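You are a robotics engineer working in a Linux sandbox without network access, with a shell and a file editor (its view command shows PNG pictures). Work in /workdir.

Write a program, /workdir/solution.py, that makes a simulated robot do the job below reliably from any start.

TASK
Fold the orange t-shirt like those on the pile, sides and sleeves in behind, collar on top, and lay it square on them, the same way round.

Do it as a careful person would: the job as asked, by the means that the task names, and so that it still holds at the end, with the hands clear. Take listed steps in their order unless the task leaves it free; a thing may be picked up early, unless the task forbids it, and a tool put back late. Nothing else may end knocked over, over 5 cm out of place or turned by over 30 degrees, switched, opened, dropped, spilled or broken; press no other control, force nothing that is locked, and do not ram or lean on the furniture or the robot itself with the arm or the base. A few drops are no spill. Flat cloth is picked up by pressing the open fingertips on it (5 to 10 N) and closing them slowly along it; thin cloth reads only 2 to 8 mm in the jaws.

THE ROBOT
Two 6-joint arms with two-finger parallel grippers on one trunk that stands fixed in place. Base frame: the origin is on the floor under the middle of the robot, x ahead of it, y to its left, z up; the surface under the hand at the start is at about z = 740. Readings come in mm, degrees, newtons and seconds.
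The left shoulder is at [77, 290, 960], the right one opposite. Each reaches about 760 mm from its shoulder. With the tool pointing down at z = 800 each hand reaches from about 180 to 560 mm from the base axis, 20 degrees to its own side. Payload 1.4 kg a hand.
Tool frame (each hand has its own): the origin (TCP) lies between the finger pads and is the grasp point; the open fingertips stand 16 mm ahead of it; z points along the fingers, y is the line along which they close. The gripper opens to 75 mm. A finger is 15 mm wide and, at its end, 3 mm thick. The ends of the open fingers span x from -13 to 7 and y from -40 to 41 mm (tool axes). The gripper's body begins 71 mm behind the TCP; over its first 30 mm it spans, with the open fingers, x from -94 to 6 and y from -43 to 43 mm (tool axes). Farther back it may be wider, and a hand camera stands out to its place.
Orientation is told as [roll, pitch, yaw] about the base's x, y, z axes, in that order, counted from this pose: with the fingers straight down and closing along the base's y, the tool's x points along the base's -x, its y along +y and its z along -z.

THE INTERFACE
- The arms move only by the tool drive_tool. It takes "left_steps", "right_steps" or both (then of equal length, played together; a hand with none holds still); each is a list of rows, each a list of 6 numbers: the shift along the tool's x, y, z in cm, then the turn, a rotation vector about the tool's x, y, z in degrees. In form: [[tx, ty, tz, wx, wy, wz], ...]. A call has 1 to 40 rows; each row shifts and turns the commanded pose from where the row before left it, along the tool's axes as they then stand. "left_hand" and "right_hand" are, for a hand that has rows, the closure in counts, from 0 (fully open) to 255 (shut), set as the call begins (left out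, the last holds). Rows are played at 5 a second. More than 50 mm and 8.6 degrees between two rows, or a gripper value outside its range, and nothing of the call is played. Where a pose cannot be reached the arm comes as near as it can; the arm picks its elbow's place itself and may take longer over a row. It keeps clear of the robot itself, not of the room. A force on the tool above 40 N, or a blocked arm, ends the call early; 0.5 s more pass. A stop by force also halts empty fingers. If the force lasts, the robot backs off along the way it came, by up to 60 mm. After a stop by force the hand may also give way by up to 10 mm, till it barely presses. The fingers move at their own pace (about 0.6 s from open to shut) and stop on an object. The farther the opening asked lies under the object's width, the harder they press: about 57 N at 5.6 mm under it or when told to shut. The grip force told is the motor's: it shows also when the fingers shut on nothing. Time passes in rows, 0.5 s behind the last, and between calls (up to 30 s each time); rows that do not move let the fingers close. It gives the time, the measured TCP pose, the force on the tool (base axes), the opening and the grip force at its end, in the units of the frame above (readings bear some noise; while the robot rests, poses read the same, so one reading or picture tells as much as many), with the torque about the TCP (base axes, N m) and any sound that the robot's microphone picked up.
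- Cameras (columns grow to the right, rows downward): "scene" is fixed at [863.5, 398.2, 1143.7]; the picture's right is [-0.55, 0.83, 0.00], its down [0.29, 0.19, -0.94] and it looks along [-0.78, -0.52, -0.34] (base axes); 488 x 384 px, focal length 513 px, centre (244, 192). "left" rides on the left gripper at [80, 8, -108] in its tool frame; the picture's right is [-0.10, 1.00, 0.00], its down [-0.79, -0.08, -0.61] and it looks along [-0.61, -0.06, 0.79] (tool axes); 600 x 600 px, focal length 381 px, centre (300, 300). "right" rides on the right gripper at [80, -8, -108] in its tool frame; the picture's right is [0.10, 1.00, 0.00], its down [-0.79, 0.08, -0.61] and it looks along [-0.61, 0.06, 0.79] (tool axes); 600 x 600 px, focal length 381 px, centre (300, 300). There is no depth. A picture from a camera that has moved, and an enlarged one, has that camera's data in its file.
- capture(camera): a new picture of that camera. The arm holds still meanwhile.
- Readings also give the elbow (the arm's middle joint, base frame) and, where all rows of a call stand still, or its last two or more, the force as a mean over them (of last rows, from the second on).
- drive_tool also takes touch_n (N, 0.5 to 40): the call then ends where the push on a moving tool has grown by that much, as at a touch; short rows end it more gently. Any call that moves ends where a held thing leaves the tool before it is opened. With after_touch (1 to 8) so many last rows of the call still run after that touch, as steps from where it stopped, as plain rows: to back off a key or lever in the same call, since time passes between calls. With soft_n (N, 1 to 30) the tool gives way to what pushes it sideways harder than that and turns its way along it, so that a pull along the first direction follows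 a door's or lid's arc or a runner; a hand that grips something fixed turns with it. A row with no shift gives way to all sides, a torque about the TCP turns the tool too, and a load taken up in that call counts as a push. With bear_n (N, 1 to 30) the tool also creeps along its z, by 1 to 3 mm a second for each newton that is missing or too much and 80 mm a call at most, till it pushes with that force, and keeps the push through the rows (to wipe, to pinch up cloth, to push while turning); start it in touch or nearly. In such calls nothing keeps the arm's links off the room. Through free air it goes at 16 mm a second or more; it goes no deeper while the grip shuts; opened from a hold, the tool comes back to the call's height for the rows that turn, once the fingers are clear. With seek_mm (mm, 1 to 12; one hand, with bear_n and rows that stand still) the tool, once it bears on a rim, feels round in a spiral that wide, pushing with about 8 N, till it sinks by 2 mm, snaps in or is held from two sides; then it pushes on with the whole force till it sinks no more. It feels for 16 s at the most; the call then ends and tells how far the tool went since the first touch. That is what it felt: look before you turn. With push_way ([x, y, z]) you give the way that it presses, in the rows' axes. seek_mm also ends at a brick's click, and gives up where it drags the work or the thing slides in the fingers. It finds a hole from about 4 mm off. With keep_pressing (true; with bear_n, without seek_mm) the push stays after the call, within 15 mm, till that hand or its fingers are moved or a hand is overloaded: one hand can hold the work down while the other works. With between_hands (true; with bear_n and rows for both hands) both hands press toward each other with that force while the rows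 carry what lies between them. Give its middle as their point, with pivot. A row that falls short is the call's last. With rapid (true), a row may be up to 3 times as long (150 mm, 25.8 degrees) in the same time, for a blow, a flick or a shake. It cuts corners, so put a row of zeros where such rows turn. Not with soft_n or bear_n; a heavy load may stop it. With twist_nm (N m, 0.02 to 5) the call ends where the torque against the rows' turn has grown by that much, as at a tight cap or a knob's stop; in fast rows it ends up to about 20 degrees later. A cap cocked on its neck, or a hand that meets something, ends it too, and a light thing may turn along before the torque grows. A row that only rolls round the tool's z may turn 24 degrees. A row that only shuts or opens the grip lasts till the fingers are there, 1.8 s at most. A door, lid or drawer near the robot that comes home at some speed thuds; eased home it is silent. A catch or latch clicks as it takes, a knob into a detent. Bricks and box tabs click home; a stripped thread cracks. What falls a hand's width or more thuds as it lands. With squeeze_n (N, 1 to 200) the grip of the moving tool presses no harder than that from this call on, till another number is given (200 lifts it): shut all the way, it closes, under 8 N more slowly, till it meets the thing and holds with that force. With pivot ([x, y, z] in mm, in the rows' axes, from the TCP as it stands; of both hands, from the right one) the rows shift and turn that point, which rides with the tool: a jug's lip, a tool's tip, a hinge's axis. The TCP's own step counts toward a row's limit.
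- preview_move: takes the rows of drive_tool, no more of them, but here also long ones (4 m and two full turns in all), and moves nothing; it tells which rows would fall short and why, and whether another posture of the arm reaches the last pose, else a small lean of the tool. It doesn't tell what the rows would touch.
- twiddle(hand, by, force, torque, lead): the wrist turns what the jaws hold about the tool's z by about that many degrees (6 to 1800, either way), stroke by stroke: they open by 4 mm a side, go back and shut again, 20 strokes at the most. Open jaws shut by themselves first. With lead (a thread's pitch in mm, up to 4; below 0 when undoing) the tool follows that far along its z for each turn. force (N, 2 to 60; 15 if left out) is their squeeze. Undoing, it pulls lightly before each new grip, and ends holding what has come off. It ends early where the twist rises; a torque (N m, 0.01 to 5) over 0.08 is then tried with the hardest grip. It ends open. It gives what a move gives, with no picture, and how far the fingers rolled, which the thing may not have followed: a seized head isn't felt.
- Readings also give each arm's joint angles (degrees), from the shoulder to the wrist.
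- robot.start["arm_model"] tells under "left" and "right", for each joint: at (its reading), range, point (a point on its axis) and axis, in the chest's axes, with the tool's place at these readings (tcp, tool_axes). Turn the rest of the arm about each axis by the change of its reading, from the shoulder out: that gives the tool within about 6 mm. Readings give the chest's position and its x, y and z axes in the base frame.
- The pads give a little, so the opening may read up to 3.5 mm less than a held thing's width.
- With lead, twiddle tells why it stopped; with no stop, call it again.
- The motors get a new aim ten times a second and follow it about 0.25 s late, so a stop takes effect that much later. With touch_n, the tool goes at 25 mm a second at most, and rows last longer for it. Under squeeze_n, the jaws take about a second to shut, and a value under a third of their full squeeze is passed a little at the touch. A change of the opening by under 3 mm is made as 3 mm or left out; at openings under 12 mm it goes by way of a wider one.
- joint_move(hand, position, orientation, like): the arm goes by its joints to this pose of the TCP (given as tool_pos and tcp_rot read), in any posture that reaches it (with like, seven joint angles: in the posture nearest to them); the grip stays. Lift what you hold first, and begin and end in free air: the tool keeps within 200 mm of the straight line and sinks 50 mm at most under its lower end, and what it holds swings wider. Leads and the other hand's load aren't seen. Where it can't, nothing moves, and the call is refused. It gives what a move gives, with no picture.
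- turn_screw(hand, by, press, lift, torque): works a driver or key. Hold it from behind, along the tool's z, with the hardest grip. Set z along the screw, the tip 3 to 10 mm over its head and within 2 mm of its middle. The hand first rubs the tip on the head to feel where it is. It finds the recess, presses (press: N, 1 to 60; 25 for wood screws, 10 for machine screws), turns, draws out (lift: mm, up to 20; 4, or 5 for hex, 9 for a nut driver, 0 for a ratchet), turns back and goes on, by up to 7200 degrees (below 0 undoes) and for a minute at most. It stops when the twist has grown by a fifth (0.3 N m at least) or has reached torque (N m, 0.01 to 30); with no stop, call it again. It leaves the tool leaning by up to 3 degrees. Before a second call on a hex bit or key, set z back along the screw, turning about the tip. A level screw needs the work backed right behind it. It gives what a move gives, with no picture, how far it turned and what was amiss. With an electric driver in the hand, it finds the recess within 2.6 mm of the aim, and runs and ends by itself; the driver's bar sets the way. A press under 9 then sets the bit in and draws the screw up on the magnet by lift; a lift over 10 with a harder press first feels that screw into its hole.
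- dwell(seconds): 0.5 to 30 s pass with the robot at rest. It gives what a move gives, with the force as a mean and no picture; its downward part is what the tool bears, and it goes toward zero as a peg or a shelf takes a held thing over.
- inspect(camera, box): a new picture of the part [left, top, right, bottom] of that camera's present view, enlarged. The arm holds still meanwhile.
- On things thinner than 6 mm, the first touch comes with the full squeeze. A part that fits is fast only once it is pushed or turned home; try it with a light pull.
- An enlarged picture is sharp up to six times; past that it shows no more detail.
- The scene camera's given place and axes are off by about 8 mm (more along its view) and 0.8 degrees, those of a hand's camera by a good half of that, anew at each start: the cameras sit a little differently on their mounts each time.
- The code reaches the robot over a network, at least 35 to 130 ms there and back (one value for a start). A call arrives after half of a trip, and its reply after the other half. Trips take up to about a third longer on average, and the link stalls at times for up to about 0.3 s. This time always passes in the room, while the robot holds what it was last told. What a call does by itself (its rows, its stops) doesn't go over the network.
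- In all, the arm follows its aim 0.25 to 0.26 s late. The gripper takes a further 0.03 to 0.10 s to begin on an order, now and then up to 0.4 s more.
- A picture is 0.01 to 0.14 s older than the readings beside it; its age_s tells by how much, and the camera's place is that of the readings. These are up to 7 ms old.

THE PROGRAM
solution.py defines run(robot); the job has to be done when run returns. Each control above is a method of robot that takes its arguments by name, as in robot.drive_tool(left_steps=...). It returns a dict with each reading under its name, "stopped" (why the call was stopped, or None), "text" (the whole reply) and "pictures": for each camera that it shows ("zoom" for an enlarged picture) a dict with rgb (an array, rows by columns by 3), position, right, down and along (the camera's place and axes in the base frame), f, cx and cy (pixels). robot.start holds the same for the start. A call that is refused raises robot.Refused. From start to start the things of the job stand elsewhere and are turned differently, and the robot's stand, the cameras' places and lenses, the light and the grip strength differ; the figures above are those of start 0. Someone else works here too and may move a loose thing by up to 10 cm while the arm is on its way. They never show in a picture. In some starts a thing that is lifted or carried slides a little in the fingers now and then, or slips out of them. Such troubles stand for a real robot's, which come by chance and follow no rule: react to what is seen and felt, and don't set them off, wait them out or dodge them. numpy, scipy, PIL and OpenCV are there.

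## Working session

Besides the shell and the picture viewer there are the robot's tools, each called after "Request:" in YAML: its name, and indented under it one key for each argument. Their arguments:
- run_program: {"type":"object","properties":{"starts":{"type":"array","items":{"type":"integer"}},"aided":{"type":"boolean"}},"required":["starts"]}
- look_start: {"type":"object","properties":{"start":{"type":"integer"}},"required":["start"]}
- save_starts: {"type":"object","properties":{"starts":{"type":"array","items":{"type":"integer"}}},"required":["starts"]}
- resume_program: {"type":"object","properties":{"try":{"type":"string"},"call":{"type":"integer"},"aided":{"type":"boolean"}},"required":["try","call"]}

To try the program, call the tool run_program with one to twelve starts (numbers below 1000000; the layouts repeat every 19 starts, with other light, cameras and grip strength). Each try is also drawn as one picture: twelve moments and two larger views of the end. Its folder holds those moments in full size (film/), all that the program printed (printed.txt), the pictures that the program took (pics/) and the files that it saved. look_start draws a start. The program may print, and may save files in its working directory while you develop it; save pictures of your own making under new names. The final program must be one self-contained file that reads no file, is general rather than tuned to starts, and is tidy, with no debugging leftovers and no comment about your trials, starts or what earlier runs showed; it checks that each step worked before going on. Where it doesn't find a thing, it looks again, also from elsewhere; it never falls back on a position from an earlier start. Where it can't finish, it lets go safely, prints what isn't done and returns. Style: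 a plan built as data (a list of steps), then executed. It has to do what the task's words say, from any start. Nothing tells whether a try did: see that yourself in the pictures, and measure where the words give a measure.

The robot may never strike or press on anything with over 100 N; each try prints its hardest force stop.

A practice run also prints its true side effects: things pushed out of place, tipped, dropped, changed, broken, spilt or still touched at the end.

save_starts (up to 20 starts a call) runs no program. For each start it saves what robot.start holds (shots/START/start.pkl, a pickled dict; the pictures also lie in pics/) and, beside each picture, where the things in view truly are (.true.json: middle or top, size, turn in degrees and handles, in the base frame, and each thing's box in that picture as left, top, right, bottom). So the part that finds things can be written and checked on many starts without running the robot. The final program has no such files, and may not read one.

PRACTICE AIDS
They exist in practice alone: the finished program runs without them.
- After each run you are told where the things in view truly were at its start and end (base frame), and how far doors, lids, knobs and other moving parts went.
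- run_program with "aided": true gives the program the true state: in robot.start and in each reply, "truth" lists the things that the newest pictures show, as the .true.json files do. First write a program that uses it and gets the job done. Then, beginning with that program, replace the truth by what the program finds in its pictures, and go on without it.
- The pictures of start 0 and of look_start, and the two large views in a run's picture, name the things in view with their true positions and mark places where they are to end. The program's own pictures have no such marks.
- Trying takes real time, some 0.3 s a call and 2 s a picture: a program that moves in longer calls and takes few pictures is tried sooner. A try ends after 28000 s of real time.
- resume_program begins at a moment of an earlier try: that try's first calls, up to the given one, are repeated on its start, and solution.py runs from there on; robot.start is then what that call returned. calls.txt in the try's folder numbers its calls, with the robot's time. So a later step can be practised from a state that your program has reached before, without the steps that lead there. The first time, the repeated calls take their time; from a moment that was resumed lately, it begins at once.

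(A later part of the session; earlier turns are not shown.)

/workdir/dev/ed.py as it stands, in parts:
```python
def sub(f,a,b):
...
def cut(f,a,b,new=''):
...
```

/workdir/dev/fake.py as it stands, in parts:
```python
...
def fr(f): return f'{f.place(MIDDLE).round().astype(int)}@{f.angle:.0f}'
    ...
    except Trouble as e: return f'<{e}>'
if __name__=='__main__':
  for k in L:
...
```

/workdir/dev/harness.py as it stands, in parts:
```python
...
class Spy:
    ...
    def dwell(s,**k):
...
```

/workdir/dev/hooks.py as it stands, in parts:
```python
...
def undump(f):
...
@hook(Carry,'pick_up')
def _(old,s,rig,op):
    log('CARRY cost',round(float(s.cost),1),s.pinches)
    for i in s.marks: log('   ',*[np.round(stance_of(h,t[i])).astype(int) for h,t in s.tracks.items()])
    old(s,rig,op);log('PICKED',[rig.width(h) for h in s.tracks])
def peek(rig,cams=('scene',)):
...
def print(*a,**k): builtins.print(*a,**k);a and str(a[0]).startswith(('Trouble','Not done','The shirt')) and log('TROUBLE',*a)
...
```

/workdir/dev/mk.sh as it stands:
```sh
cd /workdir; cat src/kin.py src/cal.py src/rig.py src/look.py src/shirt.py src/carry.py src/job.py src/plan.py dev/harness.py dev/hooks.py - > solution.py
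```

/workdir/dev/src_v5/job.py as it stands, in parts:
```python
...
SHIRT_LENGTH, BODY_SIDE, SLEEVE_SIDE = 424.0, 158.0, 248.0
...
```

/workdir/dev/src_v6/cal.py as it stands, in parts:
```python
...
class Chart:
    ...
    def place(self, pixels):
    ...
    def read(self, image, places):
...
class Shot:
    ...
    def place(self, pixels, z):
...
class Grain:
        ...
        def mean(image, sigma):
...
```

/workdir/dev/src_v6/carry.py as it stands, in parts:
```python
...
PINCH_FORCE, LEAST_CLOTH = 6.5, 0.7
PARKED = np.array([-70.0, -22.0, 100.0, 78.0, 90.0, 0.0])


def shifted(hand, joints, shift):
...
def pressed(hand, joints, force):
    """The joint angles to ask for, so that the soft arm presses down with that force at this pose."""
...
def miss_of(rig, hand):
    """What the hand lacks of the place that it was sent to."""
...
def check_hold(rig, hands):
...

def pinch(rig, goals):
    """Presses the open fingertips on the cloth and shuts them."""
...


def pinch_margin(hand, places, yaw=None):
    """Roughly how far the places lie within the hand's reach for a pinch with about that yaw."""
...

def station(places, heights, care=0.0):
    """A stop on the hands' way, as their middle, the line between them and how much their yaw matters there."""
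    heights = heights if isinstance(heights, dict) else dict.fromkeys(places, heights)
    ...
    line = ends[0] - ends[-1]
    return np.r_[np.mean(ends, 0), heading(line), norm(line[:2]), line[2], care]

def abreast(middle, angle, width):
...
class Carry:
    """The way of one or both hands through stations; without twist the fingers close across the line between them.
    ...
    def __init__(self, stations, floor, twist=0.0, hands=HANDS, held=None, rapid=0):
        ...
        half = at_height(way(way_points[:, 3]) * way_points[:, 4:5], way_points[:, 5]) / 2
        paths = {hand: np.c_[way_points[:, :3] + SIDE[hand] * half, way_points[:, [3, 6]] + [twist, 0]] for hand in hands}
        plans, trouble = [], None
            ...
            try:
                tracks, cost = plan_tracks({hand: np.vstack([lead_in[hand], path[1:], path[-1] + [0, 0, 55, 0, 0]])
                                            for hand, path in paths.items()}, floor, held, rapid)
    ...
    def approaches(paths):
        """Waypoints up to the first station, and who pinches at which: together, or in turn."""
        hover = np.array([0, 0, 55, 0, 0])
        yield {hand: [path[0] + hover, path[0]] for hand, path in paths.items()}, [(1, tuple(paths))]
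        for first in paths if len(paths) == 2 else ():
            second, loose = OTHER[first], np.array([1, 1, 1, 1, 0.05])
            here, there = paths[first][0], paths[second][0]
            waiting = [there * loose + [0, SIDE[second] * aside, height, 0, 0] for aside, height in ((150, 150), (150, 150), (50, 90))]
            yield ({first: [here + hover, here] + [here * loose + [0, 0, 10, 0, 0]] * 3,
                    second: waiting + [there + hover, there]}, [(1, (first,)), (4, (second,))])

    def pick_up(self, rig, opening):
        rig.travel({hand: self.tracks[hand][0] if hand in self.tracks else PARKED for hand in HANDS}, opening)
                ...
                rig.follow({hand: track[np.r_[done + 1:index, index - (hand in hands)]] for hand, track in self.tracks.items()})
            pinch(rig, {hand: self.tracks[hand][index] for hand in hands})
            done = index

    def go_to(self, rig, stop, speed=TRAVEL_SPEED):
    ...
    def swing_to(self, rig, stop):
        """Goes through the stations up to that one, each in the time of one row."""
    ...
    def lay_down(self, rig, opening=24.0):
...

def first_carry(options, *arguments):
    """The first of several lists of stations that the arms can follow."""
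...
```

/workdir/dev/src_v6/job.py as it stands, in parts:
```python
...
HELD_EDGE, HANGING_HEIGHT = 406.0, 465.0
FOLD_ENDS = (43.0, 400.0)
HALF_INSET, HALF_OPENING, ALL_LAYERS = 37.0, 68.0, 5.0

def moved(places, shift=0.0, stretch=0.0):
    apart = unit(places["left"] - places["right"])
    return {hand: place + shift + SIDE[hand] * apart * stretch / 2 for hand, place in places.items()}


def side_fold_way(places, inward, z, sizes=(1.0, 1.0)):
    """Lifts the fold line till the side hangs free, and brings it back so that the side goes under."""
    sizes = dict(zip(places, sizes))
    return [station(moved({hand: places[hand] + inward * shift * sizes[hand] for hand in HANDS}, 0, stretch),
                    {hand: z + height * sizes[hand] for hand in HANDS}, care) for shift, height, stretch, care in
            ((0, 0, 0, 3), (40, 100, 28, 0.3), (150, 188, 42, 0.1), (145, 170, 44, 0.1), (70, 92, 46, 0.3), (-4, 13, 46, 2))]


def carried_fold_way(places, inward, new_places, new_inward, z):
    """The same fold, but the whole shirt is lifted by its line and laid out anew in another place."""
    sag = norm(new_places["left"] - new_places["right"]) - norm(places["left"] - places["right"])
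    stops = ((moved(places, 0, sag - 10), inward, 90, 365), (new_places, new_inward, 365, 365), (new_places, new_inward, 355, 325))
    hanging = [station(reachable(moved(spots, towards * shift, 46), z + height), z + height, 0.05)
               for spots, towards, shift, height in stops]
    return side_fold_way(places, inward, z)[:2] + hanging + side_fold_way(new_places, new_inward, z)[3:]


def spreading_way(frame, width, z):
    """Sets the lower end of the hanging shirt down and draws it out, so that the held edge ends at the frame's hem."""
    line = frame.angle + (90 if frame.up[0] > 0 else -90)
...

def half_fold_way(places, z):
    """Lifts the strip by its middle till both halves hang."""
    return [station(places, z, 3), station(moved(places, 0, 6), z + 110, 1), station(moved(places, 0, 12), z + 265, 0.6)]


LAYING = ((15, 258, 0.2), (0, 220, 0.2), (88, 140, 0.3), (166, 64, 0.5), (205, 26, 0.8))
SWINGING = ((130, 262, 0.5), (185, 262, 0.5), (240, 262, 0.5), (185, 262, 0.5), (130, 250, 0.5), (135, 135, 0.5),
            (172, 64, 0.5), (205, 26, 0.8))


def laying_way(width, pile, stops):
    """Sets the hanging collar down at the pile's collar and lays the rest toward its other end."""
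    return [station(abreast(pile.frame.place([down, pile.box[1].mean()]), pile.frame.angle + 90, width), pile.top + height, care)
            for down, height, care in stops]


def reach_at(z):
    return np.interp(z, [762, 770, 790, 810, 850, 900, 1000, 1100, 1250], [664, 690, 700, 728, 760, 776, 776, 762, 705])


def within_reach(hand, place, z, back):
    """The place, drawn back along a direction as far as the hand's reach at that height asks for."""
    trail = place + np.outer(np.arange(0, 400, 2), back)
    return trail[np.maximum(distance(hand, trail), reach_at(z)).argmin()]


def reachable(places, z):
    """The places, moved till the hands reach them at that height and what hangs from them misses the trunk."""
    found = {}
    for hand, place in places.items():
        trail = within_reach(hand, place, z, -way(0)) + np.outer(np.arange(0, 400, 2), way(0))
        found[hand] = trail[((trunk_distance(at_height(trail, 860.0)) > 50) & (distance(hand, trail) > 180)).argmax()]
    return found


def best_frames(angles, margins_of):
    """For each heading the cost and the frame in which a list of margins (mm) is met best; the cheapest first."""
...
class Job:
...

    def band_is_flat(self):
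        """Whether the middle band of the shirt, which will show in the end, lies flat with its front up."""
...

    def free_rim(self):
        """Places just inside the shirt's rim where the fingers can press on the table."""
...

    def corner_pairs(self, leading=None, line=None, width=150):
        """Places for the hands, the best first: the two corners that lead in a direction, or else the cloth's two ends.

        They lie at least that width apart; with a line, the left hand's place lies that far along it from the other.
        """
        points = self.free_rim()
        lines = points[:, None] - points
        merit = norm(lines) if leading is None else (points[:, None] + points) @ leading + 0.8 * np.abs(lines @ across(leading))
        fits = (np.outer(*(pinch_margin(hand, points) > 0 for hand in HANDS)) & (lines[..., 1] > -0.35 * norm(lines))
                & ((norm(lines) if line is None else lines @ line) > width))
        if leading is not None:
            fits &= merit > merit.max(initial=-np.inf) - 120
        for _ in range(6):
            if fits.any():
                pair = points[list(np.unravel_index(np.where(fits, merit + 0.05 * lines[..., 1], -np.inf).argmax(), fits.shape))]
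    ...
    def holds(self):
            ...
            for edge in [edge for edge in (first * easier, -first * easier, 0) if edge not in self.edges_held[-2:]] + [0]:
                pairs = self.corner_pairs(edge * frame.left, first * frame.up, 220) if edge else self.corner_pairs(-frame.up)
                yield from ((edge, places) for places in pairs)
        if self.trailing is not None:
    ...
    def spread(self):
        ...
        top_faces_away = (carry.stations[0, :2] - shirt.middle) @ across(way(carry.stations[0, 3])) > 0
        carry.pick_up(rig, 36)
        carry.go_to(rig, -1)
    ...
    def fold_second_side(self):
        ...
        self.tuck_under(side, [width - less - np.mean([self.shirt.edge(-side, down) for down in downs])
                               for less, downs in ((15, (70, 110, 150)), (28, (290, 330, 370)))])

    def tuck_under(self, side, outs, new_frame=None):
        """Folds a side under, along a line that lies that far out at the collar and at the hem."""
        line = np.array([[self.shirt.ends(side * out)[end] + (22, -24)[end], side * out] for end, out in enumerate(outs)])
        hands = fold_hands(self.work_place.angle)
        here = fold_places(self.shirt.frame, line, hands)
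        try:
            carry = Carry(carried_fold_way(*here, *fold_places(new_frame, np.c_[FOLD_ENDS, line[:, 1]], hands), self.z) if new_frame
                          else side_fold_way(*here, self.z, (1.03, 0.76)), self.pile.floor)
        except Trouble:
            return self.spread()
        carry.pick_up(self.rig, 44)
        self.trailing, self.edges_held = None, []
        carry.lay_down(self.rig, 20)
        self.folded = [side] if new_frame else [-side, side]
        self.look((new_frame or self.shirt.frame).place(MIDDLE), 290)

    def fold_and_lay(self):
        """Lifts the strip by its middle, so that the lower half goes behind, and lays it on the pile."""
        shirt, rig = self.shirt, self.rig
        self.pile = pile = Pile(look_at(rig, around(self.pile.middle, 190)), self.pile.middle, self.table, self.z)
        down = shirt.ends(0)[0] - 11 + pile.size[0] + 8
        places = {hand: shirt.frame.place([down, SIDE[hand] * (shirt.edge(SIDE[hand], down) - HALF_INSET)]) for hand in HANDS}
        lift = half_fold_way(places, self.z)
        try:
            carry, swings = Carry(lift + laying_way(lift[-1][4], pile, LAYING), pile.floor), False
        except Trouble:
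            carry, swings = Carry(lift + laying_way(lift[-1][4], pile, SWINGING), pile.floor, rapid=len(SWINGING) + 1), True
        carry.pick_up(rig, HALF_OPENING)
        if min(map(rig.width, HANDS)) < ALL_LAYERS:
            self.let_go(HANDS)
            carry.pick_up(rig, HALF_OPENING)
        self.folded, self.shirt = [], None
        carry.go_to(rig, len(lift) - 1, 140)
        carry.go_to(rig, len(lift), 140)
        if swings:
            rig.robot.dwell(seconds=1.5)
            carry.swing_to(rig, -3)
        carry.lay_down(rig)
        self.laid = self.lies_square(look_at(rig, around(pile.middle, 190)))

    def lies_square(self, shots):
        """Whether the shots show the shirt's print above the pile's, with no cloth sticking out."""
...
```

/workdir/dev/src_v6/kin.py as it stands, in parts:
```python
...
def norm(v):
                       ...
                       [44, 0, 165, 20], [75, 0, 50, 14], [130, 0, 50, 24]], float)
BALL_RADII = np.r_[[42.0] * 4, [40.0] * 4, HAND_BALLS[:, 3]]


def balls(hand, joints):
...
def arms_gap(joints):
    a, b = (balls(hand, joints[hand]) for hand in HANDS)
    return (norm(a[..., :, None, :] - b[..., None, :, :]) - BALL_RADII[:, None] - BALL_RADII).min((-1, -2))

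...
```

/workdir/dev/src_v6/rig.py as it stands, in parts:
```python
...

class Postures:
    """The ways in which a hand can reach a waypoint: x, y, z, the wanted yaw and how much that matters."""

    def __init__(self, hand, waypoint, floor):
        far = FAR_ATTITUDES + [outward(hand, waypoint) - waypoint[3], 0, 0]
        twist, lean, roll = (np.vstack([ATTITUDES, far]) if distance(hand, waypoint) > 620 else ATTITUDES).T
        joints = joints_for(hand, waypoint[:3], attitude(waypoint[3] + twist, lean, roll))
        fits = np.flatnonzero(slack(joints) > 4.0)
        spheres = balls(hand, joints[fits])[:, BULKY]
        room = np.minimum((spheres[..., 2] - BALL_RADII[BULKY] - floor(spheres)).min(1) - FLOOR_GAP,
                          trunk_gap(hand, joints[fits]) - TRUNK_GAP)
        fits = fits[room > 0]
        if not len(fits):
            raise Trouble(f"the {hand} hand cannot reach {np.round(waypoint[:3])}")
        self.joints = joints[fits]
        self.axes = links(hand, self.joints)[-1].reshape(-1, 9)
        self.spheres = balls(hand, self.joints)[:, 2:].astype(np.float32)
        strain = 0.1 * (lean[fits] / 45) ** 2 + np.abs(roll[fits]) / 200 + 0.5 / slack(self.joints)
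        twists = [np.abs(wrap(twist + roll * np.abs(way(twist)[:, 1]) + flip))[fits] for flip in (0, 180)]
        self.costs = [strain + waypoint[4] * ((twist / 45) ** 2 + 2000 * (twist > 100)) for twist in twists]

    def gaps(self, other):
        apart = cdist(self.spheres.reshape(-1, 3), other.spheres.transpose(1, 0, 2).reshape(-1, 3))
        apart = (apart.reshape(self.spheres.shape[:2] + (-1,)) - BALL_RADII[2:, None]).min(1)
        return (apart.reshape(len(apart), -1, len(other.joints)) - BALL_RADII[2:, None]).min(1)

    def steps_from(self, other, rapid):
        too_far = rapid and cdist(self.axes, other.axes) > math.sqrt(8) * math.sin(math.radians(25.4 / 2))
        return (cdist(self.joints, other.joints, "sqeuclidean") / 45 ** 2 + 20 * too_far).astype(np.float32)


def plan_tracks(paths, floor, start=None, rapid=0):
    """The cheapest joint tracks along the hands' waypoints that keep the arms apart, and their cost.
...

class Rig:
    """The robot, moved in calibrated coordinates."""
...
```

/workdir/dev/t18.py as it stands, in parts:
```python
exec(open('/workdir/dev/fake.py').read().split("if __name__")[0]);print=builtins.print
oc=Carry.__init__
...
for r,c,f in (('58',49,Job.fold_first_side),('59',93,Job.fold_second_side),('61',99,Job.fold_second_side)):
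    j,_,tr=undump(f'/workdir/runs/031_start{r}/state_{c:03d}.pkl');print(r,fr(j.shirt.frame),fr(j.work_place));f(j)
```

View /workdir/pics/a.png

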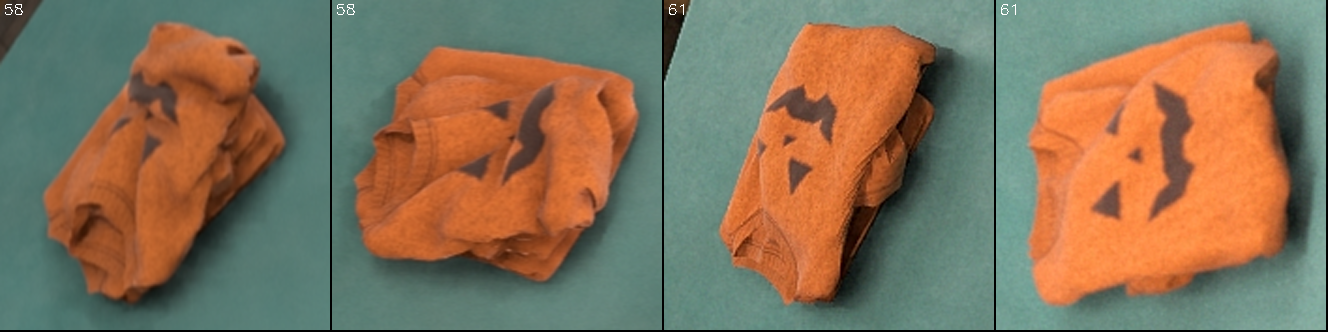

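```bash
cd /workdir; python3 - <<'E'
exec(open('dev/ed.py').read())
# arm-arm gap
sub('src/kin.py',"HAND_BALLS[:, 3]]\n","HAND_BALLS[:, 3]]\nWIDE_RADII = BALL_RADII + 6.0 * np.isin(range(len(BALL_RADII)), (2, 3, 4, 5, 7, 8))      # with more room at elbow and wrist\n")
sub('src/kin.py',"- BALL_RADII[:, None] - BALL_RADII).min((-1, -2))","- WIDE_RADII[:, None] - WIDE_RADII).min((-1, -2))")
sub('src/rig.py',"(-1,)) - BALL_RADII[2:, None]).min(1)","(-1,)) - WIDE_RADII[2:, None]).min(1)")
sub('src/rig.py',"len(other.joints)) - BALL_RADII[2:, None]).min(1)","len(other.joints)) - WIDE_RADII[2:, None]).min(1)")
cut('src/rig.py','class Postures:','    def gaps(self, other):','''class Postures:
    """The ways in which a hand can reach a waypoint, with their costs for the hand one way round and the other.

    A waypoint is x, y, z, the heading of the ridge of cloth in the jaws, how much that matters, and the fingers'
    wanted tilt along the ridge toward the other hand (0 leaves it free).
    """

    def __init__(self, hand, waypoint, floor):
        ridge, care, tilt = waypoint[3:]
        far = FAR_ATTITUDES[(FAR_ATTITUDES[:, 2] == 0) | (tilt > 0)] + [outward(hand, waypoint) - ridge, 0, 0]
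        twist, lean, roll = (np.vstack([ATTITUDES, far]) if distance(hand, waypoint) > 600 else ATTITUDES).T
        joints = joints_for(hand, waypoint[:3], attitude(ridge + twist, lean, roll))
        fits = np.flatnonzero(slack(joints) > 4.0)
        spheres = balls(hand, joints[fits])[:, BULKY]
        room = np.minimum((spheres[..., 2] - BALL_RADII[BULKY] - floor(spheres)).min(1) - FLOOR_GAP,
                          trunk_gap(hand, joints[fits]) - TRUNK_GAP)
        fits = fits[room > 0]
        if not len(fits):
            raise Trouble(f"the {hand} hand cannot reach {np.round(waypoint[:3])}")
        self.joints = joints[fits]
        axes = links(hand, self.joints)[-1]
        self.axes = axes.reshape(-1, 9)
        self.spheres = balls(hand, self.joints)[:, 2:].astype(np.float32)
        if tilt:
            inward = at_height(-SIDE[hand] * way(ridge), 0.0) @ axes[..., ::2]
            twists = [np.degrees(np.arccos(np.clip(inward @ way(angle), -1, 1))) for angle in (180 - tilt, tilt - 14)]
        else:
            twists = [np.abs(wrap(twist[fits] + flip)) for flip in (0, 180)]
        strain = 0.1 * (lean[fits] / 45) ** 2 + np.abs(roll[fits]) / 200 + 0.5 / slack(self.joints)
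        self.costs = [strain + care * ((twist / 45) ** 2 + 2000 * (twist > 100)) for twist in twists]

''')
# carry
cut('src/carry.py','def pinch(rig, goals):','def pinch_margin','''def press_and_shut(rig, goals, opening):
    """Presses the open fingertips on the cloth and shuts them along it."""
    rig.follow({hand: shifted(hand, joints, 24 * UP)[None] for hand, joints in goals.items()}, opening=opening)
    skid = {hand: 9.0 * pose_of(hand, joints)[1][:, 2] * [1, 1, 0] for hand, joints in goals.items()}
    aims = {hand: shifted(hand, joints, miss_of(rig, hand) * [1, 1, 0.6] - skid[hand]) for hand, joints in goals.items()}
    rig.play({hand: np.array([shifted(hand, joints, 16 * UP), shifted(hand, joints, 5 * UP),
                              pressed(hand, joints, PINCH_FORCE / 2), pressed(hand, joints, PINCH_FORCE)])
              for hand, joints in aims.items()})
    rig.set_fingers(goals, 0.0)
    rig.play({hand: np.array([aims[hand], shifted(hand, joints, 10 * UP)]) for hand, joints in goals.items()})


def pinch(rig, goals, opening, thickness):
    """Pinches the cloth up; a hand that gets less than that thickness tries again with its fingers farther apart."""
    press_and_shut(rig, goals, opening)
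    for wider in (12, 24):
        again = {hand: joints for hand, joints in goals.items() if rig.width(hand) < thickness}
        if again:
            rig.set_fingers(again, 24.0)
            press_and_shut(rig, again, min(opening + wider, FULL_OPENING))
    check_hold(rig, goals)


''')
sub('src/carry.py','''def station(places, heights, care=0.0):
    """A stop on the hands' way, as their middle, the line between them and how much their yaw matters there."""''','''def station(places, heights, care=0.0, tilt=0.0):
    """A stop on the hands' way: their middle, the line between them, how much their attitude matters, and their tilt."""''')
sub('src/carry.py',"line[2], care]","line[2], care, tilt]")
sub('src/carry.py',"way_points[:, [3, 6]] + [twist, 0]]","way_points[:, [3, 6, 7]] + [twist, 0, 0]]")
sub('src/carry.py',"path[-1] + [0, 0, 55, 0, 0]])","path[-1] + HOVER])")
sub('src/carry.py',"""        hover = np.array([0, 0, 55, 0, 0])
        yield {hand: [path[0] + hover,""","""        yield {hand: [path[0] + HOVER,""")
sub('src/carry.py',"np.array([1, 1, 1, 1, 0.05])","np.array([1, 1, 1, 1, 0.05, 1])")
sub('src/carry.py',"aside, height, 0, 0] for","aside, height, 0, 0, 0] for")
sub('src/carry.py',"[here + hover, here] + [here * loose + [0, 0, 10, 0, 0]] * 3","[here + HOVER, here] + [here * loose + HOVER / 5] * 3")
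sub('src/carry.py',"[there + hover, there]","[there + HOVER, there]")
sub('src/carry.py',"90.0, 0.0])\n","90.0, 0.0])\nHOVER = np.array([0.0, 0.0, 55.0, 0.0, 0.0, 0.0])\n")
sub('src/carry.py',"def pick_up(self, rig, opening):","def pick_up(self, rig, opening, thickness=LEAST_CLOTH):")
sub('src/carry.py',"for hand in hands})\n            done","for hand in hands}, opening, thickness)\n            done")
sub('src/carry.py',"def first_carry(options, *arguments):","def first_carry(options, *arguments):")
# job
sub('src/job.py',"HALF_INSET, HALF_OPENING, ALL_LAYERS = 37.0, 68.0, 5.0","HALF_INSET, HALF_OPENING = 36.0, 68.0\nFRONT_AND_BACK, ALL_LAYERS = 2.85, 5.3        # what the jaws read at least with these in them")
sub('src/job.py',"FOLD_ENDS = (43.0, 400.0)","FOLD_ENDS = np.array([43.0, 400.0])")
cut('src/job.py','def side_fold_way','def spreading_way','''def side_fold_way(places, inward, z, sizes=(1.0, 1.0)):
    """Lifts the fold line till the side hangs free, and brings it back so that the side goes under."""
    sizes = dict(zip(places, sizes))
    return [station(places, z, 3)] + [
        station(reachable(moved({hand: places[hand] + inward * shift * sizes[hand] for hand in HANDS}, 0, stretch), z + height),
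                {hand: z + height * sizes[hand] for hand in HANDS}, care) for shift, height, stretch, care in
        ((40, 100, 28, 0.3), (150, 188, 42, 0.1), (145, 170, 44, 0.1), (70, 92, 46, 0.3), (-4, 13, 46, 2))]


def carried_fold_way(places, inward, new_places, new_inward, z):
    """The same fold, but the whole shirt is lifted by its line and laid out anew in another place."""
    sag = norm(new_places["left"] - new_places["right"]) - norm(places["left"] - places["right"])
    stops = ((moved(places, 0, sag - 10), inward, 90, 365), (new_places, new_inward, 365, 365), (new_places, new_inward, 355, 325))
    hanging = [station(reachable(moved(spots, towards * shift, 46), z + height), z + height, 0.05)
               for spots, towards, shift, height in stops]
    return side_fold_way(places, inward, z)[:2] + hanging + side_fold_way(new_places, new_inward, z)[3:]


''')
cut('src/job.py','def half_fold_way','def best_frames','''def half_fold_way(places, z):
    """Lifts the strip by its middle till both halves hang; the growing tilt of the fingers keeps the sleeves in."""
    return [station(moved(places, 0, stretch), z + height, care, tilt)
            for height, stretch, care, tilt in ((0, 0, 6, 44), (110, 6, 2, 58), (265, 10, 2, 74))]


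LAYING = ((18, 258, 1, 76), (4, 220, 1, 76), (90, 140, 1, 70), (164, 64, 1, 52), (202, 26, 1.5, 44))
SWINGING = ((130, 262, 1, 70), (185, 262, 1, 70), (240, 262, 1, 70), (185, 262, 1, 70), (125, 245, 1, 70), (125, 130, 1, 70),
            (164, 64, 1, 52), (198, 26, 1.5, 44))


def laying_way(width, pile, stops):
    """Sets the hanging collar down at the pile's collar and lays the rest toward its other end."""
    return [station(abreast(pile.frame.place([down, pile.box[1].mean()]), pile.frame.angle + 90, width), pile.top + height, care, tilt)
            for down, height, care, tilt in stops]


def reach_at(z):
    return np.interp(z, [762, 770, 790, 810, 850, 900, 1000, 1100, 1250], [662, 690, 700, 728, 760, 776, 776, 762, 705])


def reachable(places, z):
    """The places, moved (together, if that will do) till the hands reach them at that height, clear of the trunk."""
    shifts = grid(np.arange(-240, 241, 6), np.arange(-240, 241, 6))

    def least_shift(spots):
        lacks = [lack for hand, spot in spots.items() for lack in (
            distance(hand, spot + shifts) - reach_at(z), 180 - distance(hand, spot + shifts),
            50 - trunk_distance(at_height(spot + shifts, 860.0)))]
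        return shifts[(8 * np.maximum(lacks, 0).sum(0) + norm(shifts)).argmin()]

    return {hand: place + least_shift({hand: place}) for hand, place in moved(places, least_shift(places)).items()}


''')
sub('src/job.py','''    apart = unit(places["left"] - places["right"])
''','''    apart = unit(places["left"] - places["right"]) if stretch else 0.0
''')
cut('src/job.py','    def band_is_flat','    def free_rim','''    def line_is_flat(self, side):
        """Whether the shirt has its full length that far from its middle, as far as the table shows it."""
        collar, hem = self.shirt.ends(side)
        hem_shows = self.in_the_open(self.shirt.frame.place([np.nan_to_num(hem), side]), 6)
        return bool(abs(collar - np.interp(abs(side), *OUTLINE[:5].T[::-1])) < 20
                    and abs(hem - SHIRT_LENGTH - 4) < (24 if hem_shows else 45))

    def band_is_flat(self):
        """Whether the middle band of the shirt, which will show in the end, lies flat with its front up."""
        return bool(self.shirt and self.shirt.frame and all(map(self.line_is_flat, (-56, 0, 56)))
                    and np.all(np.abs(self.shirt.print_offset) < [25, 20]))

    def side_is_spread(self, side, least=120):
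        shows = {down: self.in_the_open(self.shirt.frame.place([down, 130 * side]), 0) for down in (80, 150, 250, 370)}
        return all(self.shirt.edge(side, down) > (least if shown else least - 22) for down, shown in shows.items())

    def is_spread(self):
        if not self.band_is_flat():
            return False
        first = first_side(self.work_place.angle)
        return self.side_is_spread(first) and self.side_is_spread(-first, 85)

''')
sub('src/job.py',"def corner_pairs(self, leading=None, line=None, width=150):","def corner_pairs(self, leading=None, width=150, line=None, limit=np.inf):")
sub('src/job.py','''that far along it from the other.
        """''','''that far along it from the other.
        To lead beyond the limit is of no account.
        """''')
sub('src/job.py',"""        merit = norm(lines) if leading is None else (points[:, None] + points) @ leading + 0.8 * np.abs(lines @ across(leading))
""","""        merit = norm(lines)
""")
sub('src/job.py',"""        if leading is not None:
            fits &=""","""        if leading is not None:
            lead = np.minimum(points @ leading, limit)
            merit = lead[:, None] + lead + 0.8 * np.abs(lines @ across(leading))
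            fits &=""")
sub('src/job.py',"""                pairs = self.corner_pairs(edge * frame.left, first * frame.up, 220) if edge else self.corner_pairs(-frame.up)
""","""                pairs = (self.corner_pairs(edge * frame.left, 220, first * frame.up, edge * frame.left @ frame.origin + 128)
                         if edge else self.corner_pairs(-frame.up))
""")
sub('src/job.py',"carry.pick_up(rig, 36)","carry.pick_up(rig, 38, FRONT_AND_BACK - 0.4)")
sub('src/job.py',"((15, (70, 110, 150)), (28, (290, 330, 370)))","((26, (70, 110, 150)), (26, (290, 330, 370)))")
cut('src/job.py','    def tuck_under','    def lies_square','''    def tuck_under(self, side, outs, new_frame=None):
        """Folds a side under, along a line that lies that far out at the collar and at the hem."""
        hands, outs = fold_hands(self.work_place.angle), side * np.array(outs)
        ends = np.array([self.shirt.ends(out)[end] for end, out in enumerate(outs)]) + [22, -24]

        def way_from(insets):
            here = fold_places(self.shirt.frame, np.c_[ends + insets, outs], hands)
            if new_frame is None:
                return side_fold_way(*here, self.z, (1.06, 0.76))
            return carried_fold_way(*here, *fold_places(new_frame, np.c_[FOLD_ENDS + insets, outs], hands), self.z)

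        try:
            if not np.all(np.abs(ends - FOLD_ENDS) < 45):
                raise Trouble("the fold line is not laid out")
            carry = first_carry(map(way_from, ((0, 0), (18, 0), (0, -18), (36, 0), (0, -36))), self.pile.floor)
        except Trouble:
            return self.spread()
        carry.pick_up(self.rig, 44, FRONT_AND_BACK if new_frame else FRONT_AND_BACK - 0.4)
        self.trailing, self.edges_held = None, []
        carry.lay_down(self.rig, 20)
        self.folded = [side] if new_frame else [-side, side]
        self.look((new_frame or self.shirt.frame).place(MIDDLE), 290)

    def fold_and_lay(self):
        """Lifts the strip by its middle, so that the lower half goes behind, and lays it on the pile."""
        shirt, rig = self.shirt, self.rig
        self.pile = pile = Pile(look_at(rig, around(self.pile.middle, 190)), self.pile.middle, self.table, self.z)
        down = shirt.ends(0)[0] - 11 + pile.size[0] + 2
        places = {hand: shirt.frame.place([down, SIDE[hand] * (shirt.edge(SIDE[hand], down) - HALF_INSET)]) for hand in HANDS}
        lift = half_fold_way(places, self.z)
        try:
            carry, swings = Carry(lift + laying_way(lift[-1][4], pile, LAYING), pile.floor), False
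        except Trouble:
            carry, swings = Carry(lift + laying_way(lift[0][4], pile, SWINGING), pile.floor, rapid=len(SWINGING) + 1), True
        carry.pick_up(rig, HALF_OPENING, ALL_LAYERS)
        self.folded, self.shirt = [], None
        carry.go_to(rig, len(lift) - 1, 140)
        carry.go_to(rig, len(lift), 140)
        if swings:
            rig.robot.dwell(seconds=1.5)
            carry.swing_to(rig, -3)
        carry.lay_down(rig)
        self.laid = self.lies_square(look_at(rig, around(pile.middle, 190)))

''')
sub('dev/hooks.py',"def _(old,s,rig,op):","def _(old,s,rig,*op):")
sub('dev/hooks.py',"old(s,rig,op);log","old(s,rig,*op);log")
E
cat > dev/t20.py <<'E'
exec(open('/workdir/dev/fake.py').read().split("if __name__")[0]);print=builtins.print
import sys
def report(c):
    print('cost',round(c.cost,1),c.pinches);r0={}
    for k,i in enumerate(c.marks):
        o=''
        for h,t in c.tracks.items():
            p,R=pose_of(h,t[i]);inw=at_height(-SIDE[h]*way(c.stations[k,3]),0);r0.setdefault(h,R.T@inw);r=R@r0[h];z=R[:,2]
            o+=f" | {p.round()} d{distance(h,p):.0f} az {heading(z):.0f} lean {np.degrees(np.arccos(-z[2])):.0f} ytilt {np.degrees(np.arcsin(R[2,1])):.0f} ridge tw {wrap(heading(r)-heading(inw)):.0f} up {np.degrees(np.arcsin(r[2])):.0f} q6 {t[i][5]:.0f}"
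        print(o.replace('. ',' '))
def x3(j):
    shirt,pile=j.shirt,j.pile
    down = shirt.ends(0)[0] - 11 + pile.size[0] + 2
    places = {hand: shirt.frame.place([down, SIDE[hand] * (shirt.edge(SIDE[hand], down) - HALF_INSET)]) for hand in HANDS}
    lift = half_fold_way(places, j.z)
    for stops in(LAYING,SWINGING):
        t0=time.time()
        try: c=Carry(lift+laying_way(lift[-1][4],pile,stops),pile.floor,rapid=9*(stops is SWINGING))
        except Trouble as e: print(e);continue
        print(round(time.time()-t0,1),'s',end=' ');report(c);break
if __name__=='__main__':
  for r,c in {44:116,56:148,61:167,74:179}.items():
    j,_,tr=undump(f'/workdir/runs/031_start{r}/state_{c:03d}.pkl');print(r,j.pile.middle,j.pile.frame.angle,fr(j.shirt.frame));x3(j)
E
sh dev/mk.sh </dev/null; python3 dev/t20.py; python3 dev/t18.py 2>&1 | cut -c1-200
```

```text
44 [ 450.5 -204.7] 1.0 [470 122]@14
1.2 s cost 17.4 [(1, ('right',)), (4, ('left',))]
 | [436 171 739.] d397 az -76 lean 44 ytilt -0 ridge tw 0 up 0 q6 -63 | [462  65 750.] d543 az 104 lean 30 ytilt 0 ridge tw 0 up -0 q6 107
 | [435 174 849.] d396 az -76 lean 55 ytilt -0 ridge tw 0 up 11 q6 -65 | [463  62 849.] d542 az 104 lean 45 ytilt -0 ridge tw -0 up 15 q6 105
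 | [ 435  176 1004.] d395 az -76 lean 67 ytilt 0 ridge tw 0 up 23 q6 -65 | [ 464   60 1004.] d541 az 104 lean 62 ytilt -0 ridge tw 0 up 32 q6 107
 | [ 546 -143 1033.] d658 az -72 lean 75 ytilt 0 ridge tw 17 up 31 q6 -12 | [ 548 -263 1033.] d489 az 61 lean 45 ytilt -0 ridge tw -30 up 15 q6 110
 | [ 560 -143  995.] d668 az -72 lean 75 ytilt 0 ridge tw 17 up 31 q6 -12 | [ 562 -263  995.] d503 az 61 lean 45 ytilt -0 ridge tw -30 up 15 q6 111
 | [ 474 -144  915.] d607 az -89 lean 67 ytilt -0 ridge tw 0 up 23 q6 -28 | [ 476 -264  915.] d418 az 76 lean 45 ytilt -0 ridge tw -15 up 15 q6 85
 | [ 400 -146  839.] d560 az -89 lean 44 ytilt 0 ridge tw 0 up -0 q6 -34 | [ 402 -266  839.] d344 az 91 lean 30 ytilt 0 ridge tw 0 up -0 q6 71
 | [ 362 -146  801.] d539 az -89 lean 38 ytilt -0 ridge tw 0 up -6 q6 -32 | [ 364 -266  801.] d306 az 91 lean 30 ytilt 0 ridge tw 0 up -0 q6 69
56 [ 521.  -291.4] 3.5 [501 138]@14
1.4 s cost 25.7 [(1, ('left', 'right'))]
 | [473 190 738.] d427 az -76 lean 44 ytilt -0 ridge tw 0 up 0 q6 -66 | [500  84 738.] d584 az 104 lean 44 ytilt -0 ridge tw 0 up 0 q6 -66
 | [472 193 848.] d426 az -76 lean 55 ytilt 0 ridge tw 0 up 11 q6 -68 | [501  81 848.] d583 az 104 lean 55 ytilt -0 ridge tw 0 up 11 q6 -65
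 | [ 472  195 1003.] d425 az -76 lean 67 ytilt -0 ridge tw 0 up 23 q6 -69 | [ 501   79 1003.] d582 az 89 lean 55 ytilt -0 ridge tw -15 up 11 q6 -44
 | [ 613 -226 1031.] d764 az -59 lean 86 ytilt 22 ridge tw 8 up 38 q6 -23 | [ 621 -345 1031.] d562 az 48 lean 67 ytilt -0 ridge tw -45 up 23 q6 -43
 | [ 627 -225  993.] d773 az -58 lean 86 ytilt 22 ridge tw 9 up 38 q6 -23 | [ 635 -344  993.] d576 az 48 lean 67 ytilt 0 ridge tw -45 up 23 q6 -42
 | [ 542 -231  913.] d716 az -72 lean 67 ytilt -0 ridge tw 15 up 23 q6 -13 | [ 549 -349  913.] d491 az 63 lean 55 ytilt -0 ridge tw -30 up 11 q6 -79
 | [ 468 -235  837.] d673 az -83 lean 62 ytilt -0 ridge tw 4 up 18 q6 -20 | [ 475 -354  837.] d418 az 79 lean 44 ytilt 0 ridge tw -15 up -0 q6 -102
 | [ 430 -237  799.] d652 az -86 lean 55 ytilt 0 ridge tw 0 up 11 q6 -24 | [ 437 -356  799.] d381 az 94 lean 31 ytilt 0 ridge tw 0 up -13 q6 -113
61 [ 775.6 -134.7] 47.0 [486 145]@17
the left hand cannot reach [ 799.  -24. 1033.]
2.3 s cost 83.4 [(1, ('left', 'right'))]
 | [451 190 742.] d407 az -73 lean 44 ytilt -0 ridge tw 0 up 0 q6 -62 | [483  88 742.] d574 az 107 lean 30 ytilt 0 ridge tw 0 up -0 q6 104
 | [451 192 852.] d405 az -73 lean 55 ytilt -0 ridge tw 0 up 11 q6 -64 | [484  86 852.] d573 az 107 lean 45 ytilt -0 ridge tw 0 up 15 q6 102
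 | [ 450  194 1007.] d404 az -73 lean 67 ytilt -0 ridge tw 0 up 23 q6 -63 | [ 485   84 1007.] d572 az 92 lean 95 ytilt 0 ridge tw -15 up -55 q6 12
 | [ 723 -106 1037.] d777 az -38 lean 96 ytilt -0 ridge tw 5 up 52 q6 1 | [ 808 -185 1037.] d757 az 24 lean 106 ytilt 61 ridge tw -59 up -12 q6 73
 | [ 685 -146 1037.] d768 az -43 lean 95 ytilt 0 ridge tw 0 up 51 q6 1 | [ 770 -225 1037.] d714 az 36 lean 96 ytilt 65 ridge tw -45 up -17 q6 71
 | [ 648 -187 1037.] d763 az -43 lean 95 ytilt 0 ridge tw 0 up 51 q6 0 | [ 733 -266 1037.] d674 az 33 lean 86 ytilt 66 ridge tw -45 up -23 q6 62
 | [ 685 -146 1037.] d768 az -43 lean 95 ytilt 0 ridge tw 0 up 51 q6 1 | [ 770 -225 1037.] d714 az 36 lean 96 ytilt 44 ridge tw -54 up -35 q6 49
 | [ 726 -102 1020.] d778 az -38 lean 96 ytilt 0 ridge tw 5 up 52 q6 1 | [ 811 -182 1020.] d760 az 24 lean 96 ytilt 44 ridge tw -66 up -35 q6 46
 | [ 726 -102  905.] d778 az -46 lean 86 ytilt 22 ridge tw -23 up 38 q6 -23 | [ 811 -182  905.] d760 az 24 lean 86 ytilt 44 ridge tw -60 up -41 q6 42
 | [ 700 -131  839.] d771 az -49 lean 75 ytilt 42 ridge tw -38 up 19 q6 -48 | [ 785 -210  839.] d730 az 22 lean 75 ytilt 42 ridge tw -53 up -47 q6 38
 | [ 677 -156  801.] d767 az -51 lean 75 ytilt 42 ridge tw -40 up 19 q6 -48 | [ 761 -235  801.] d704 az 35 lean 75 ytilt 62 ridge tw -38 up -28 q6 53
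74 [ 721.9 -186.4] 49.5 [470 125]@15
the hands would wring the cloth or meet each other
3.2 s cost 78.0 [(1, ('right',)), (4, ('left',))]
 | [450 173 738.] d410 az -75 lean 44 ytilt -0 ridge tw 0 up 0 q6 -62 | [477  75 749.] d561 az 105 lean 30 ytilt -0 ridge tw 0 up 0 q6 105
 | [450 176 848.] d409 az -75 lean 55 ytilt -0 ridge tw 0 up 11 q6 -63 | [478  72 848.] d560 az 105 lean 45 ytilt 0 ridge tw 0 up 15 q6 104
 | [ 449  178 1003.] d408 az -75 lean 67 ytilt -0 ridge tw 0 up 23 q6 -62 | [ 479   70 1003.] d559 az 105 lean 62 ytilt -0 ridge tw -0 up 32 q6 105
 | [ 669 -162 1036.] d765 az -41 lean 95 ytilt 0 ridge tw -0 up 51 q6 0 | [ 754 -235 1036.] d697 az 35 lean 86 ytilt 66 ridge tw -45 up -23 q6 62
 | [ 633 -204 1036.] d763 az -48 lean 96 ytilt -0 ridge tw -8 up 52 q6 1 | [ 719 -277 1036.] d659 az 32 lean 75 ytilt 62 ridge tw -44 up -28 q6 52
 | [ 598 -246 1036.] d766 az -60 lean 96 ytilt 0 ridge tw -20 up 52 q6 2 | [ 683 -318 1036.] d623 az 28 lean 75 ytilt 62 ridge tw -48 up -28 q6 52
 | [ 633 -204 1036.] d763 az -56 lean 95 ytilt -0 ridge tw -15 up 51 q6 2 | [ 719 -277 1036.] d659 az 32 lean 75 ytilt 62 ridge tw -44 up -28 q6 52
 | [ 672 -158 1019.] d765 az -44 lean 86 ytilt 0 ridge tw -3 up 42 q6 -1 | [ 758 -231 1019.] d701 az 36 lean 86 ytilt 66 ridge tw -45 up -23 q6 62
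 | [ 672 -158  904.] d765 az -41 lean 80 ytilt -0 ridge tw 0 up 36 q6 -1 | [ 758 -231  904.] d701 az 36 lean 75 ytilt 62 ridge tw -40 up -28 q6 53
 | [ 647 -188  838.] d763 az -47 lean 75 ytilt -21 ridge tw 11 up 28 q6 19 | [ 732 -261  838.] d673 az 33 lean 62 ytilt 54 ridge tw -35 up -33 q6 44
 | [ 625 -214  800.] d764 az -42 lean 75 ytilt -42 ridge tw 30 up 19 q6 43 | [ 710 -286  800.] d650 az 31 lean 62 ytilt 54 ridge tw -38 up -33 q6 43
58 [466 173]@-24 [500 150]@16
[{'l': (array([655., 181.]), 606), 'r': (array([321., 324.]), 676)}, {'l': (array([651., 139.]), 613), 'r': (array([292., 292.]), 636)}, {'l': (array([632.,  93.]), 609), 'r': (array([271., 247.]), 58
   the hands would wring the cloth or meet each other
[{'l': (array([638., 188.]), 589), 'r': (array([321., 324.]), 676)}, {'l': (array([635., 146.]), 595), 'r': (array([292., 292.]), 636)}, {'l': (array([616., 100.]), 591), 'r': (array([271., 247.]), 58
   the hands would wring the cloth or meet each other
[{'l': (array([655., 181.]), 606), 'r': (array([337., 316.]), 676)}, {'l': (array([651., 139.]), 613), 'r': (array([308., 285.]), 636)}, {'l': (array([632.,  93.]), 609), 'r': (array([287., 240.]), 58
   the hands would wring the cloth or meet each other
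[{'l': (array([622., 196.]), 571), 'r': (array([321., 324.]), 676)}, {'l': (array([618., 154.]), 577), 'r': (array([292., 292.]), 636)}, {'l': (array([599., 107.]), 573), 'r': (array([271., 247.]), 58
   the arms would be in each other's way
[{'l': (array([655., 181.]), 606), 'r': (array([354., 309.]), 676)}, {'l': (array([651., 139.]), 613), 'r': (array([325., 278.]), 636)}, {'l': (array([632.,  93.]), 609), 'r': (array([304., 233.]), 58
   the hands would wring the cloth or meet each other
59 [507 147]@14 [500 130]@16
[{'l': (array([691., 119.]), 657), 'r': (array([340.,  30.]), 433)}, {'l': (array([695., 164.]), 649), 'r': (array([320.,  56.]), 441)}, {'l': (array([673., 281.]), 614), 'r': (array([294., 133.]), 49
  cost 4.46242203870789
[{'l': (array([674., 114.]), 641), 'r': (array([340.,  30.]), 433)}, {'l': (array([677., 159.]), 633), 'r': (array([320.,  56.]), 441)}, {'l': (array([656., 277.]), 596), 'r': (array([294., 133.]), 49
  cost 3.6567958831523253
[{'l': (array([691., 119.]), 657), 'r': (array([358.,  35.]), 448)}, {'l': (array([695., 164.]), 649), 'r': (array([337.,  60.]), 455)}, {'l': (array([673., 281.]), 614), 'r': (array([311., 138.]), 50
  cost 4.363641962687869
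[{'l': (array([657., 110.]), 626), 'r': (array([340.,  30.]), 433)}, {'l': (array([660., 155.]), 617), 'r': (array([320.,  56.]), 441)}, {'l': (array([638., 272.]), 579), 'r': (array([294., 133.]), 49
  cost 3.17875232638986
[{'l': (array([691., 119.]), 657), 'r': (array([375.,  39.]), 463)}, {'l': (array([695., 164.]), 649), 'r': (array([355.,  64.]), 469)}, {'l': (array([673., 281.]), 614), 'r': (array([329., 142.]), 51
  cost 4.346975238604642
61 [512 163]@12 [500 150]@16
[{'l': (array([689., 124.]), 653), 'r': (array([341.,  53.]), 451)}, {'l': (array([694., 169.]), 647), 'r': (array([321.,  79.]), 460)}, {'l': (array([676., 287.]), 616), 'r': (array([298., 157.]), 51
  cost 4.629537350823952
[{'l': (array([671., 120.]), 637), 'r': (array([341.,  53.]), 451)}, {'l': (array([676., 165.]), 631), 'r': (array([321.,  79.]), 460)}, {'l': (array([659., 283.]), 599), 'r': (array([298., 157.]), 51
  cost 4.49457926455809
[{'l': (array([689., 124.]), 653), 'r': (array([358.,  56.]), 465)}, {'l': (array([694., 169.]), 647), 'r': (array([339.,  83.]), 473)}, {'l': (array([676., 287.]), 616), 'r': (array([316., 161.]), 52
  cost 3.938963828748118
[{'l': (array([653., 117.]), 621), 'r': (array([341.,  53.]), 451)}, {'l': (array([658., 162.]), 614), 'r': (array([321.,  79.]), 460)}, {'l': (array([641., 280.]), 581), 'r': (array([298., 157.]), 51
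  cost 4.467953605261217
[{'l': (array([689., 124.]), 653), 'r': (array([376.,  60.]), 479)}, {'l': (array([694., 169.]), 647), 'r': (array([356.,  86.]), 487)}, {'l': (array([676., 287.]), 616), 'r': (array([333., 164.]), 53
  cost 4.050151808040364
```

```bash
cd /workdir; cat > dev/t21.py <<'E'
exec(open('/workdir/dev/t20.py').read().split("if __name__=='__main__':\n  for")[0])
oi=Postures.__init__
def pi(s,h,w,f):
    oi(s,h,w,f);s.costs[1]=s.costs[1]+50
Postures.__init__=pi
import inspect
src=open('/workdir/src/rig.py').read();src=src[src.index('def plan_tracks'):src.index('class Rig')].replace('> 100','> 400');exec(src)
for r,c in {44:116,61:167,74:179}.items():
    j,_,tr=undump(f'/workdir/runs/031_start{r}/state_{c:03d}.pkl');print(r,j.pile.middle,j.pile.frame.angle,fr(j.shirt.frame));x3(j)
E
python3 dev/t21.py
```

```text
44 [ 450.5 -204.7] 1.0 [470 122]@14
1.4 s cost 18.7 [(1, ('left', 'right'))]
 | [436 171 739.] d397 az -76 lean 44 ytilt -0 ridge tw 0 up 0 q6 -63 | [462  65 739.] d543 az 104 lean 38 ytilt -0 ridge tw 0 up 0 q6 -64
 | [435 174 849.] d396 az -76 lean 55 ytilt -0 ridge tw 0 up 11 q6 -65 | [463  62 849.] d542 az 104 lean 44 ytilt -0 ridge tw -0 up 6 q6 -65
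 | [ 435  176 1004.] d395 az -76 lean 67 ytilt 0 ridge tw 0 up 23 q6 -65 | [ 464   60 1004.] d541 az 104 lean 67 ytilt 0 ridge tw -0 up 29 q6 -61
 | [ 546 -143 1033.] d658 az -72 lean 75 ytilt 0 ridge tw 17 up 31 q6 -12 | [ 548 -263 1033.] d489 az 61 lean 55 ytilt -0 ridge tw -30 up 17 q6 -58
 | [ 560 -143  995.] d668 az -72 lean 75 ytilt 0 ridge tw 17 up 31 q6 -12 | [ 562 -263  995.] d503 az 61 lean 55 ytilt 0 ridge tw -30 up 17 q6 -58
 | [ 474 -144  915.] d607 az -89 lean 67 ytilt -0 ridge tw 0 up 23 q6 -28 | [ 476 -264  915.] d418 az 76 lean 55 ytilt -0 ridge tw -15 up 17 q6 -87
 | [ 400 -146  839.] d560 az -89 lean 44 ytilt 0 ridge tw 0 up -0 q6 -34 | [ 402 -266  839.] d344 az 91 lean 44 ytilt -0 ridge tw -0 up 6 q6 -105
 | [ 362 -146  801.] d539 az -89 lean 38 ytilt -0 ridge tw 0 up -6 q6 -32 | [ 364 -266  801.] d306 az 91 lean 44 ytilt 0 ridge tw -0 up 6 q6 -106
61 [ 775.6 -134.7] 47.0 [486 145]@17
the left hand cannot reach [ 799.  -24. 1033.]
2.5 s cost 85.0 [(1, ('left', 'right'))]
 | [451 190 742.] d407 az -73 lean 44 ytilt -0 ridge tw 0 up 0 q6 -62 | [483  88 742.] d574 az 107 lean 44 ytilt 0 ridge tw 0 up 0 q6 -68
 | [451 192 852.] d405 az -73 lean 55 ytilt -0 ridge tw 0 up 11 q6 -64 | [484  86 852.] d573 az 107 lean 67 ytilt 0 ridge tw -0 up 23 q6 -66
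 | [ 450  194 1007.] d404 az -73 lean 67 ytilt -0 ridge tw 0 up 23 q6 -63 | [ 485   84 1007.] d572 az 92 lean 67 ytilt 0 ridge tw -15 up 23 q6 -39
 | [ 723 -106 1037.] d777 az -38 lean 96 ytilt -0 ridge tw 5 up 52 q6 1 | [ 808 -185 1037.] d757 az 39 lean 96 ytilt -22 ridge tw -75 up 47 q6 -17
 | [ 685 -146 1037.] d768 az -43 lean 95 ytilt 0 ridge tw 0 up 51 q6 1 | [ 770 -225 1037.] d714 az 47 lean 95 ytilt 0 ridge tw -90 up 51 q6 7
 | [ 648 -187 1037.] d763 az -43 lean 95 ytilt 0 ridge tw 0 up 51 q6 0 | [ 733 -266 1037.] d674 az 47 lean 95 ytilt 0 ridge tw -90 up 51 q6 8
 | [ 685 -146 1037.] d768 az -43 lean 95 ytilt 0 ridge tw 0 up 51 q6 1 | [ 770 -225 1037.] d714 az 47 lean 95 ytilt 0 ridge tw -90 up 51 q6 7
 | [ 726 -102 1020.] d778 az -38 lean 96 ytilt 0 ridge tw 5 up 52 q6 1 | [ 811 -182 1020.] d760 az 39 lean 96 ytilt -22 ridge tw -75 up 47 q6 -17
 | [ 726 -102  905.] d778 az -38 lean 86 ytilt 22 ridge tw -15 up 38 q6 -23 | [ 811 -182  905.] d760 az 39 lean 86 ytilt -22 ridge tw -78 up 38 q6 -25
 | [ 700 -131  839.] d771 az -41 lean 86 ytilt 44 ridge tw -32 up 28 q6 -44 | [ 785 -210  839.] d730 az 37 lean 75 ytilt -21 ridge tw -82 up 28 q6 -33
 | [ 677 -156  801.] d767 az -51 lean 75 ytilt 42 ridge tw -40 up 19 q6 -48 | [ 761 -235  801.] d704 az 35 lean 62 ytilt -19 ridge tw -85 up 15 q6 -41
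74 [ 721.9 -186.4] 49.5 [470 125]@15
the arms would be in each other's way
3.0 s cost 79.8 [(1, ('left', 'right'))]
 | [450 173 738.] d410 az -75 lean 44 ytilt -0 ridge tw 0 up 0 q6 -62 | [477  75 738.] d561 az 105 lean 44 ytilt -0 ridge tw 0 up 0 q6 -66
 | [450 176 848.] d409 az -75 lean 55 ytilt -0 ridge tw 0 up 11 q6 -63 | [478  72 848.] d560 az 105 lean 55 ytilt 0 ridge tw 0 up 11 q6 -66
 | [ 449  178 1003.] d408 az -75 lean 67 ytilt -0 ridge tw 0 up 23 q6 -62 | [ 479   70 1003.] d559 az 90 lean 67 ytilt 0 ridge tw -15 up 23 q6 -37
 | [ 669 -162 1036.] d765 az -37 lean 86 ytilt 0 ridge tw 3 up 42 q6 0 | [ 754 -235 1036.] d697 az 50 lean 95 ytilt 0 ridge tw -90 up 51 q6 8
 | [ 633 -204 1036.] d763 az -41 lean 86 ytilt 0 ridge tw -1 up 42 q6 -0 | [ 719 -277 1036.] d659 az 50 lean 95 ytilt 0 ridge tw -90 up 51 q6 9
 | [ 598 -246 1036.] d766 az -38 lean 86 ytilt -22 ridge tw 22 up 38 q6 23 | [ 683 -318 1036.] d623 az 50 lean 95 ytilt 0 ridge tw -90 up 51 q6 12
 | [ 633 -204 1036.] d763 az -41 lean 86 ytilt 0 ridge tw -1 up 42 q6 -0 | [ 719 -277 1036.] d659 az 50 lean 95 ytilt 0 ridge tw -90 up 51 q6 9
 | [ 672 -158 1019.] d765 az -37 lean 86 ytilt 0 ridge tw 4 up 42 q6 -0 | [ 758 -231 1019.] d701 az 50 lean 95 ytilt 0 ridge tw -90 up 51 q6 8
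 | [ 672 -158  904.] d765 az -41 lean 80 ytilt -0 ridge tw 0 up 36 q6 -1 | [ 758 -231  904.] d701 az 49 lean 80 ytilt 0 ridge tw -90 up 36 q6 -14
 | [ 647 -188  838.] d763 az -40 lean 75 ytilt -21 ridge tw 18 up 28 q6 22 | [ 732 -261  838.] d673 az 50 lean 67 ytilt 0 ridge tw -90 up 23 q6 -31
 | [ 625 -214  800.] d764 az -42 lean 75 ytilt -42 ridge tw 30 up 19 q6 43 | [ 710 -286  800.] d650 az 50 lean 67 ytilt -0 ridge tw -90 up 23 q6 -34
```

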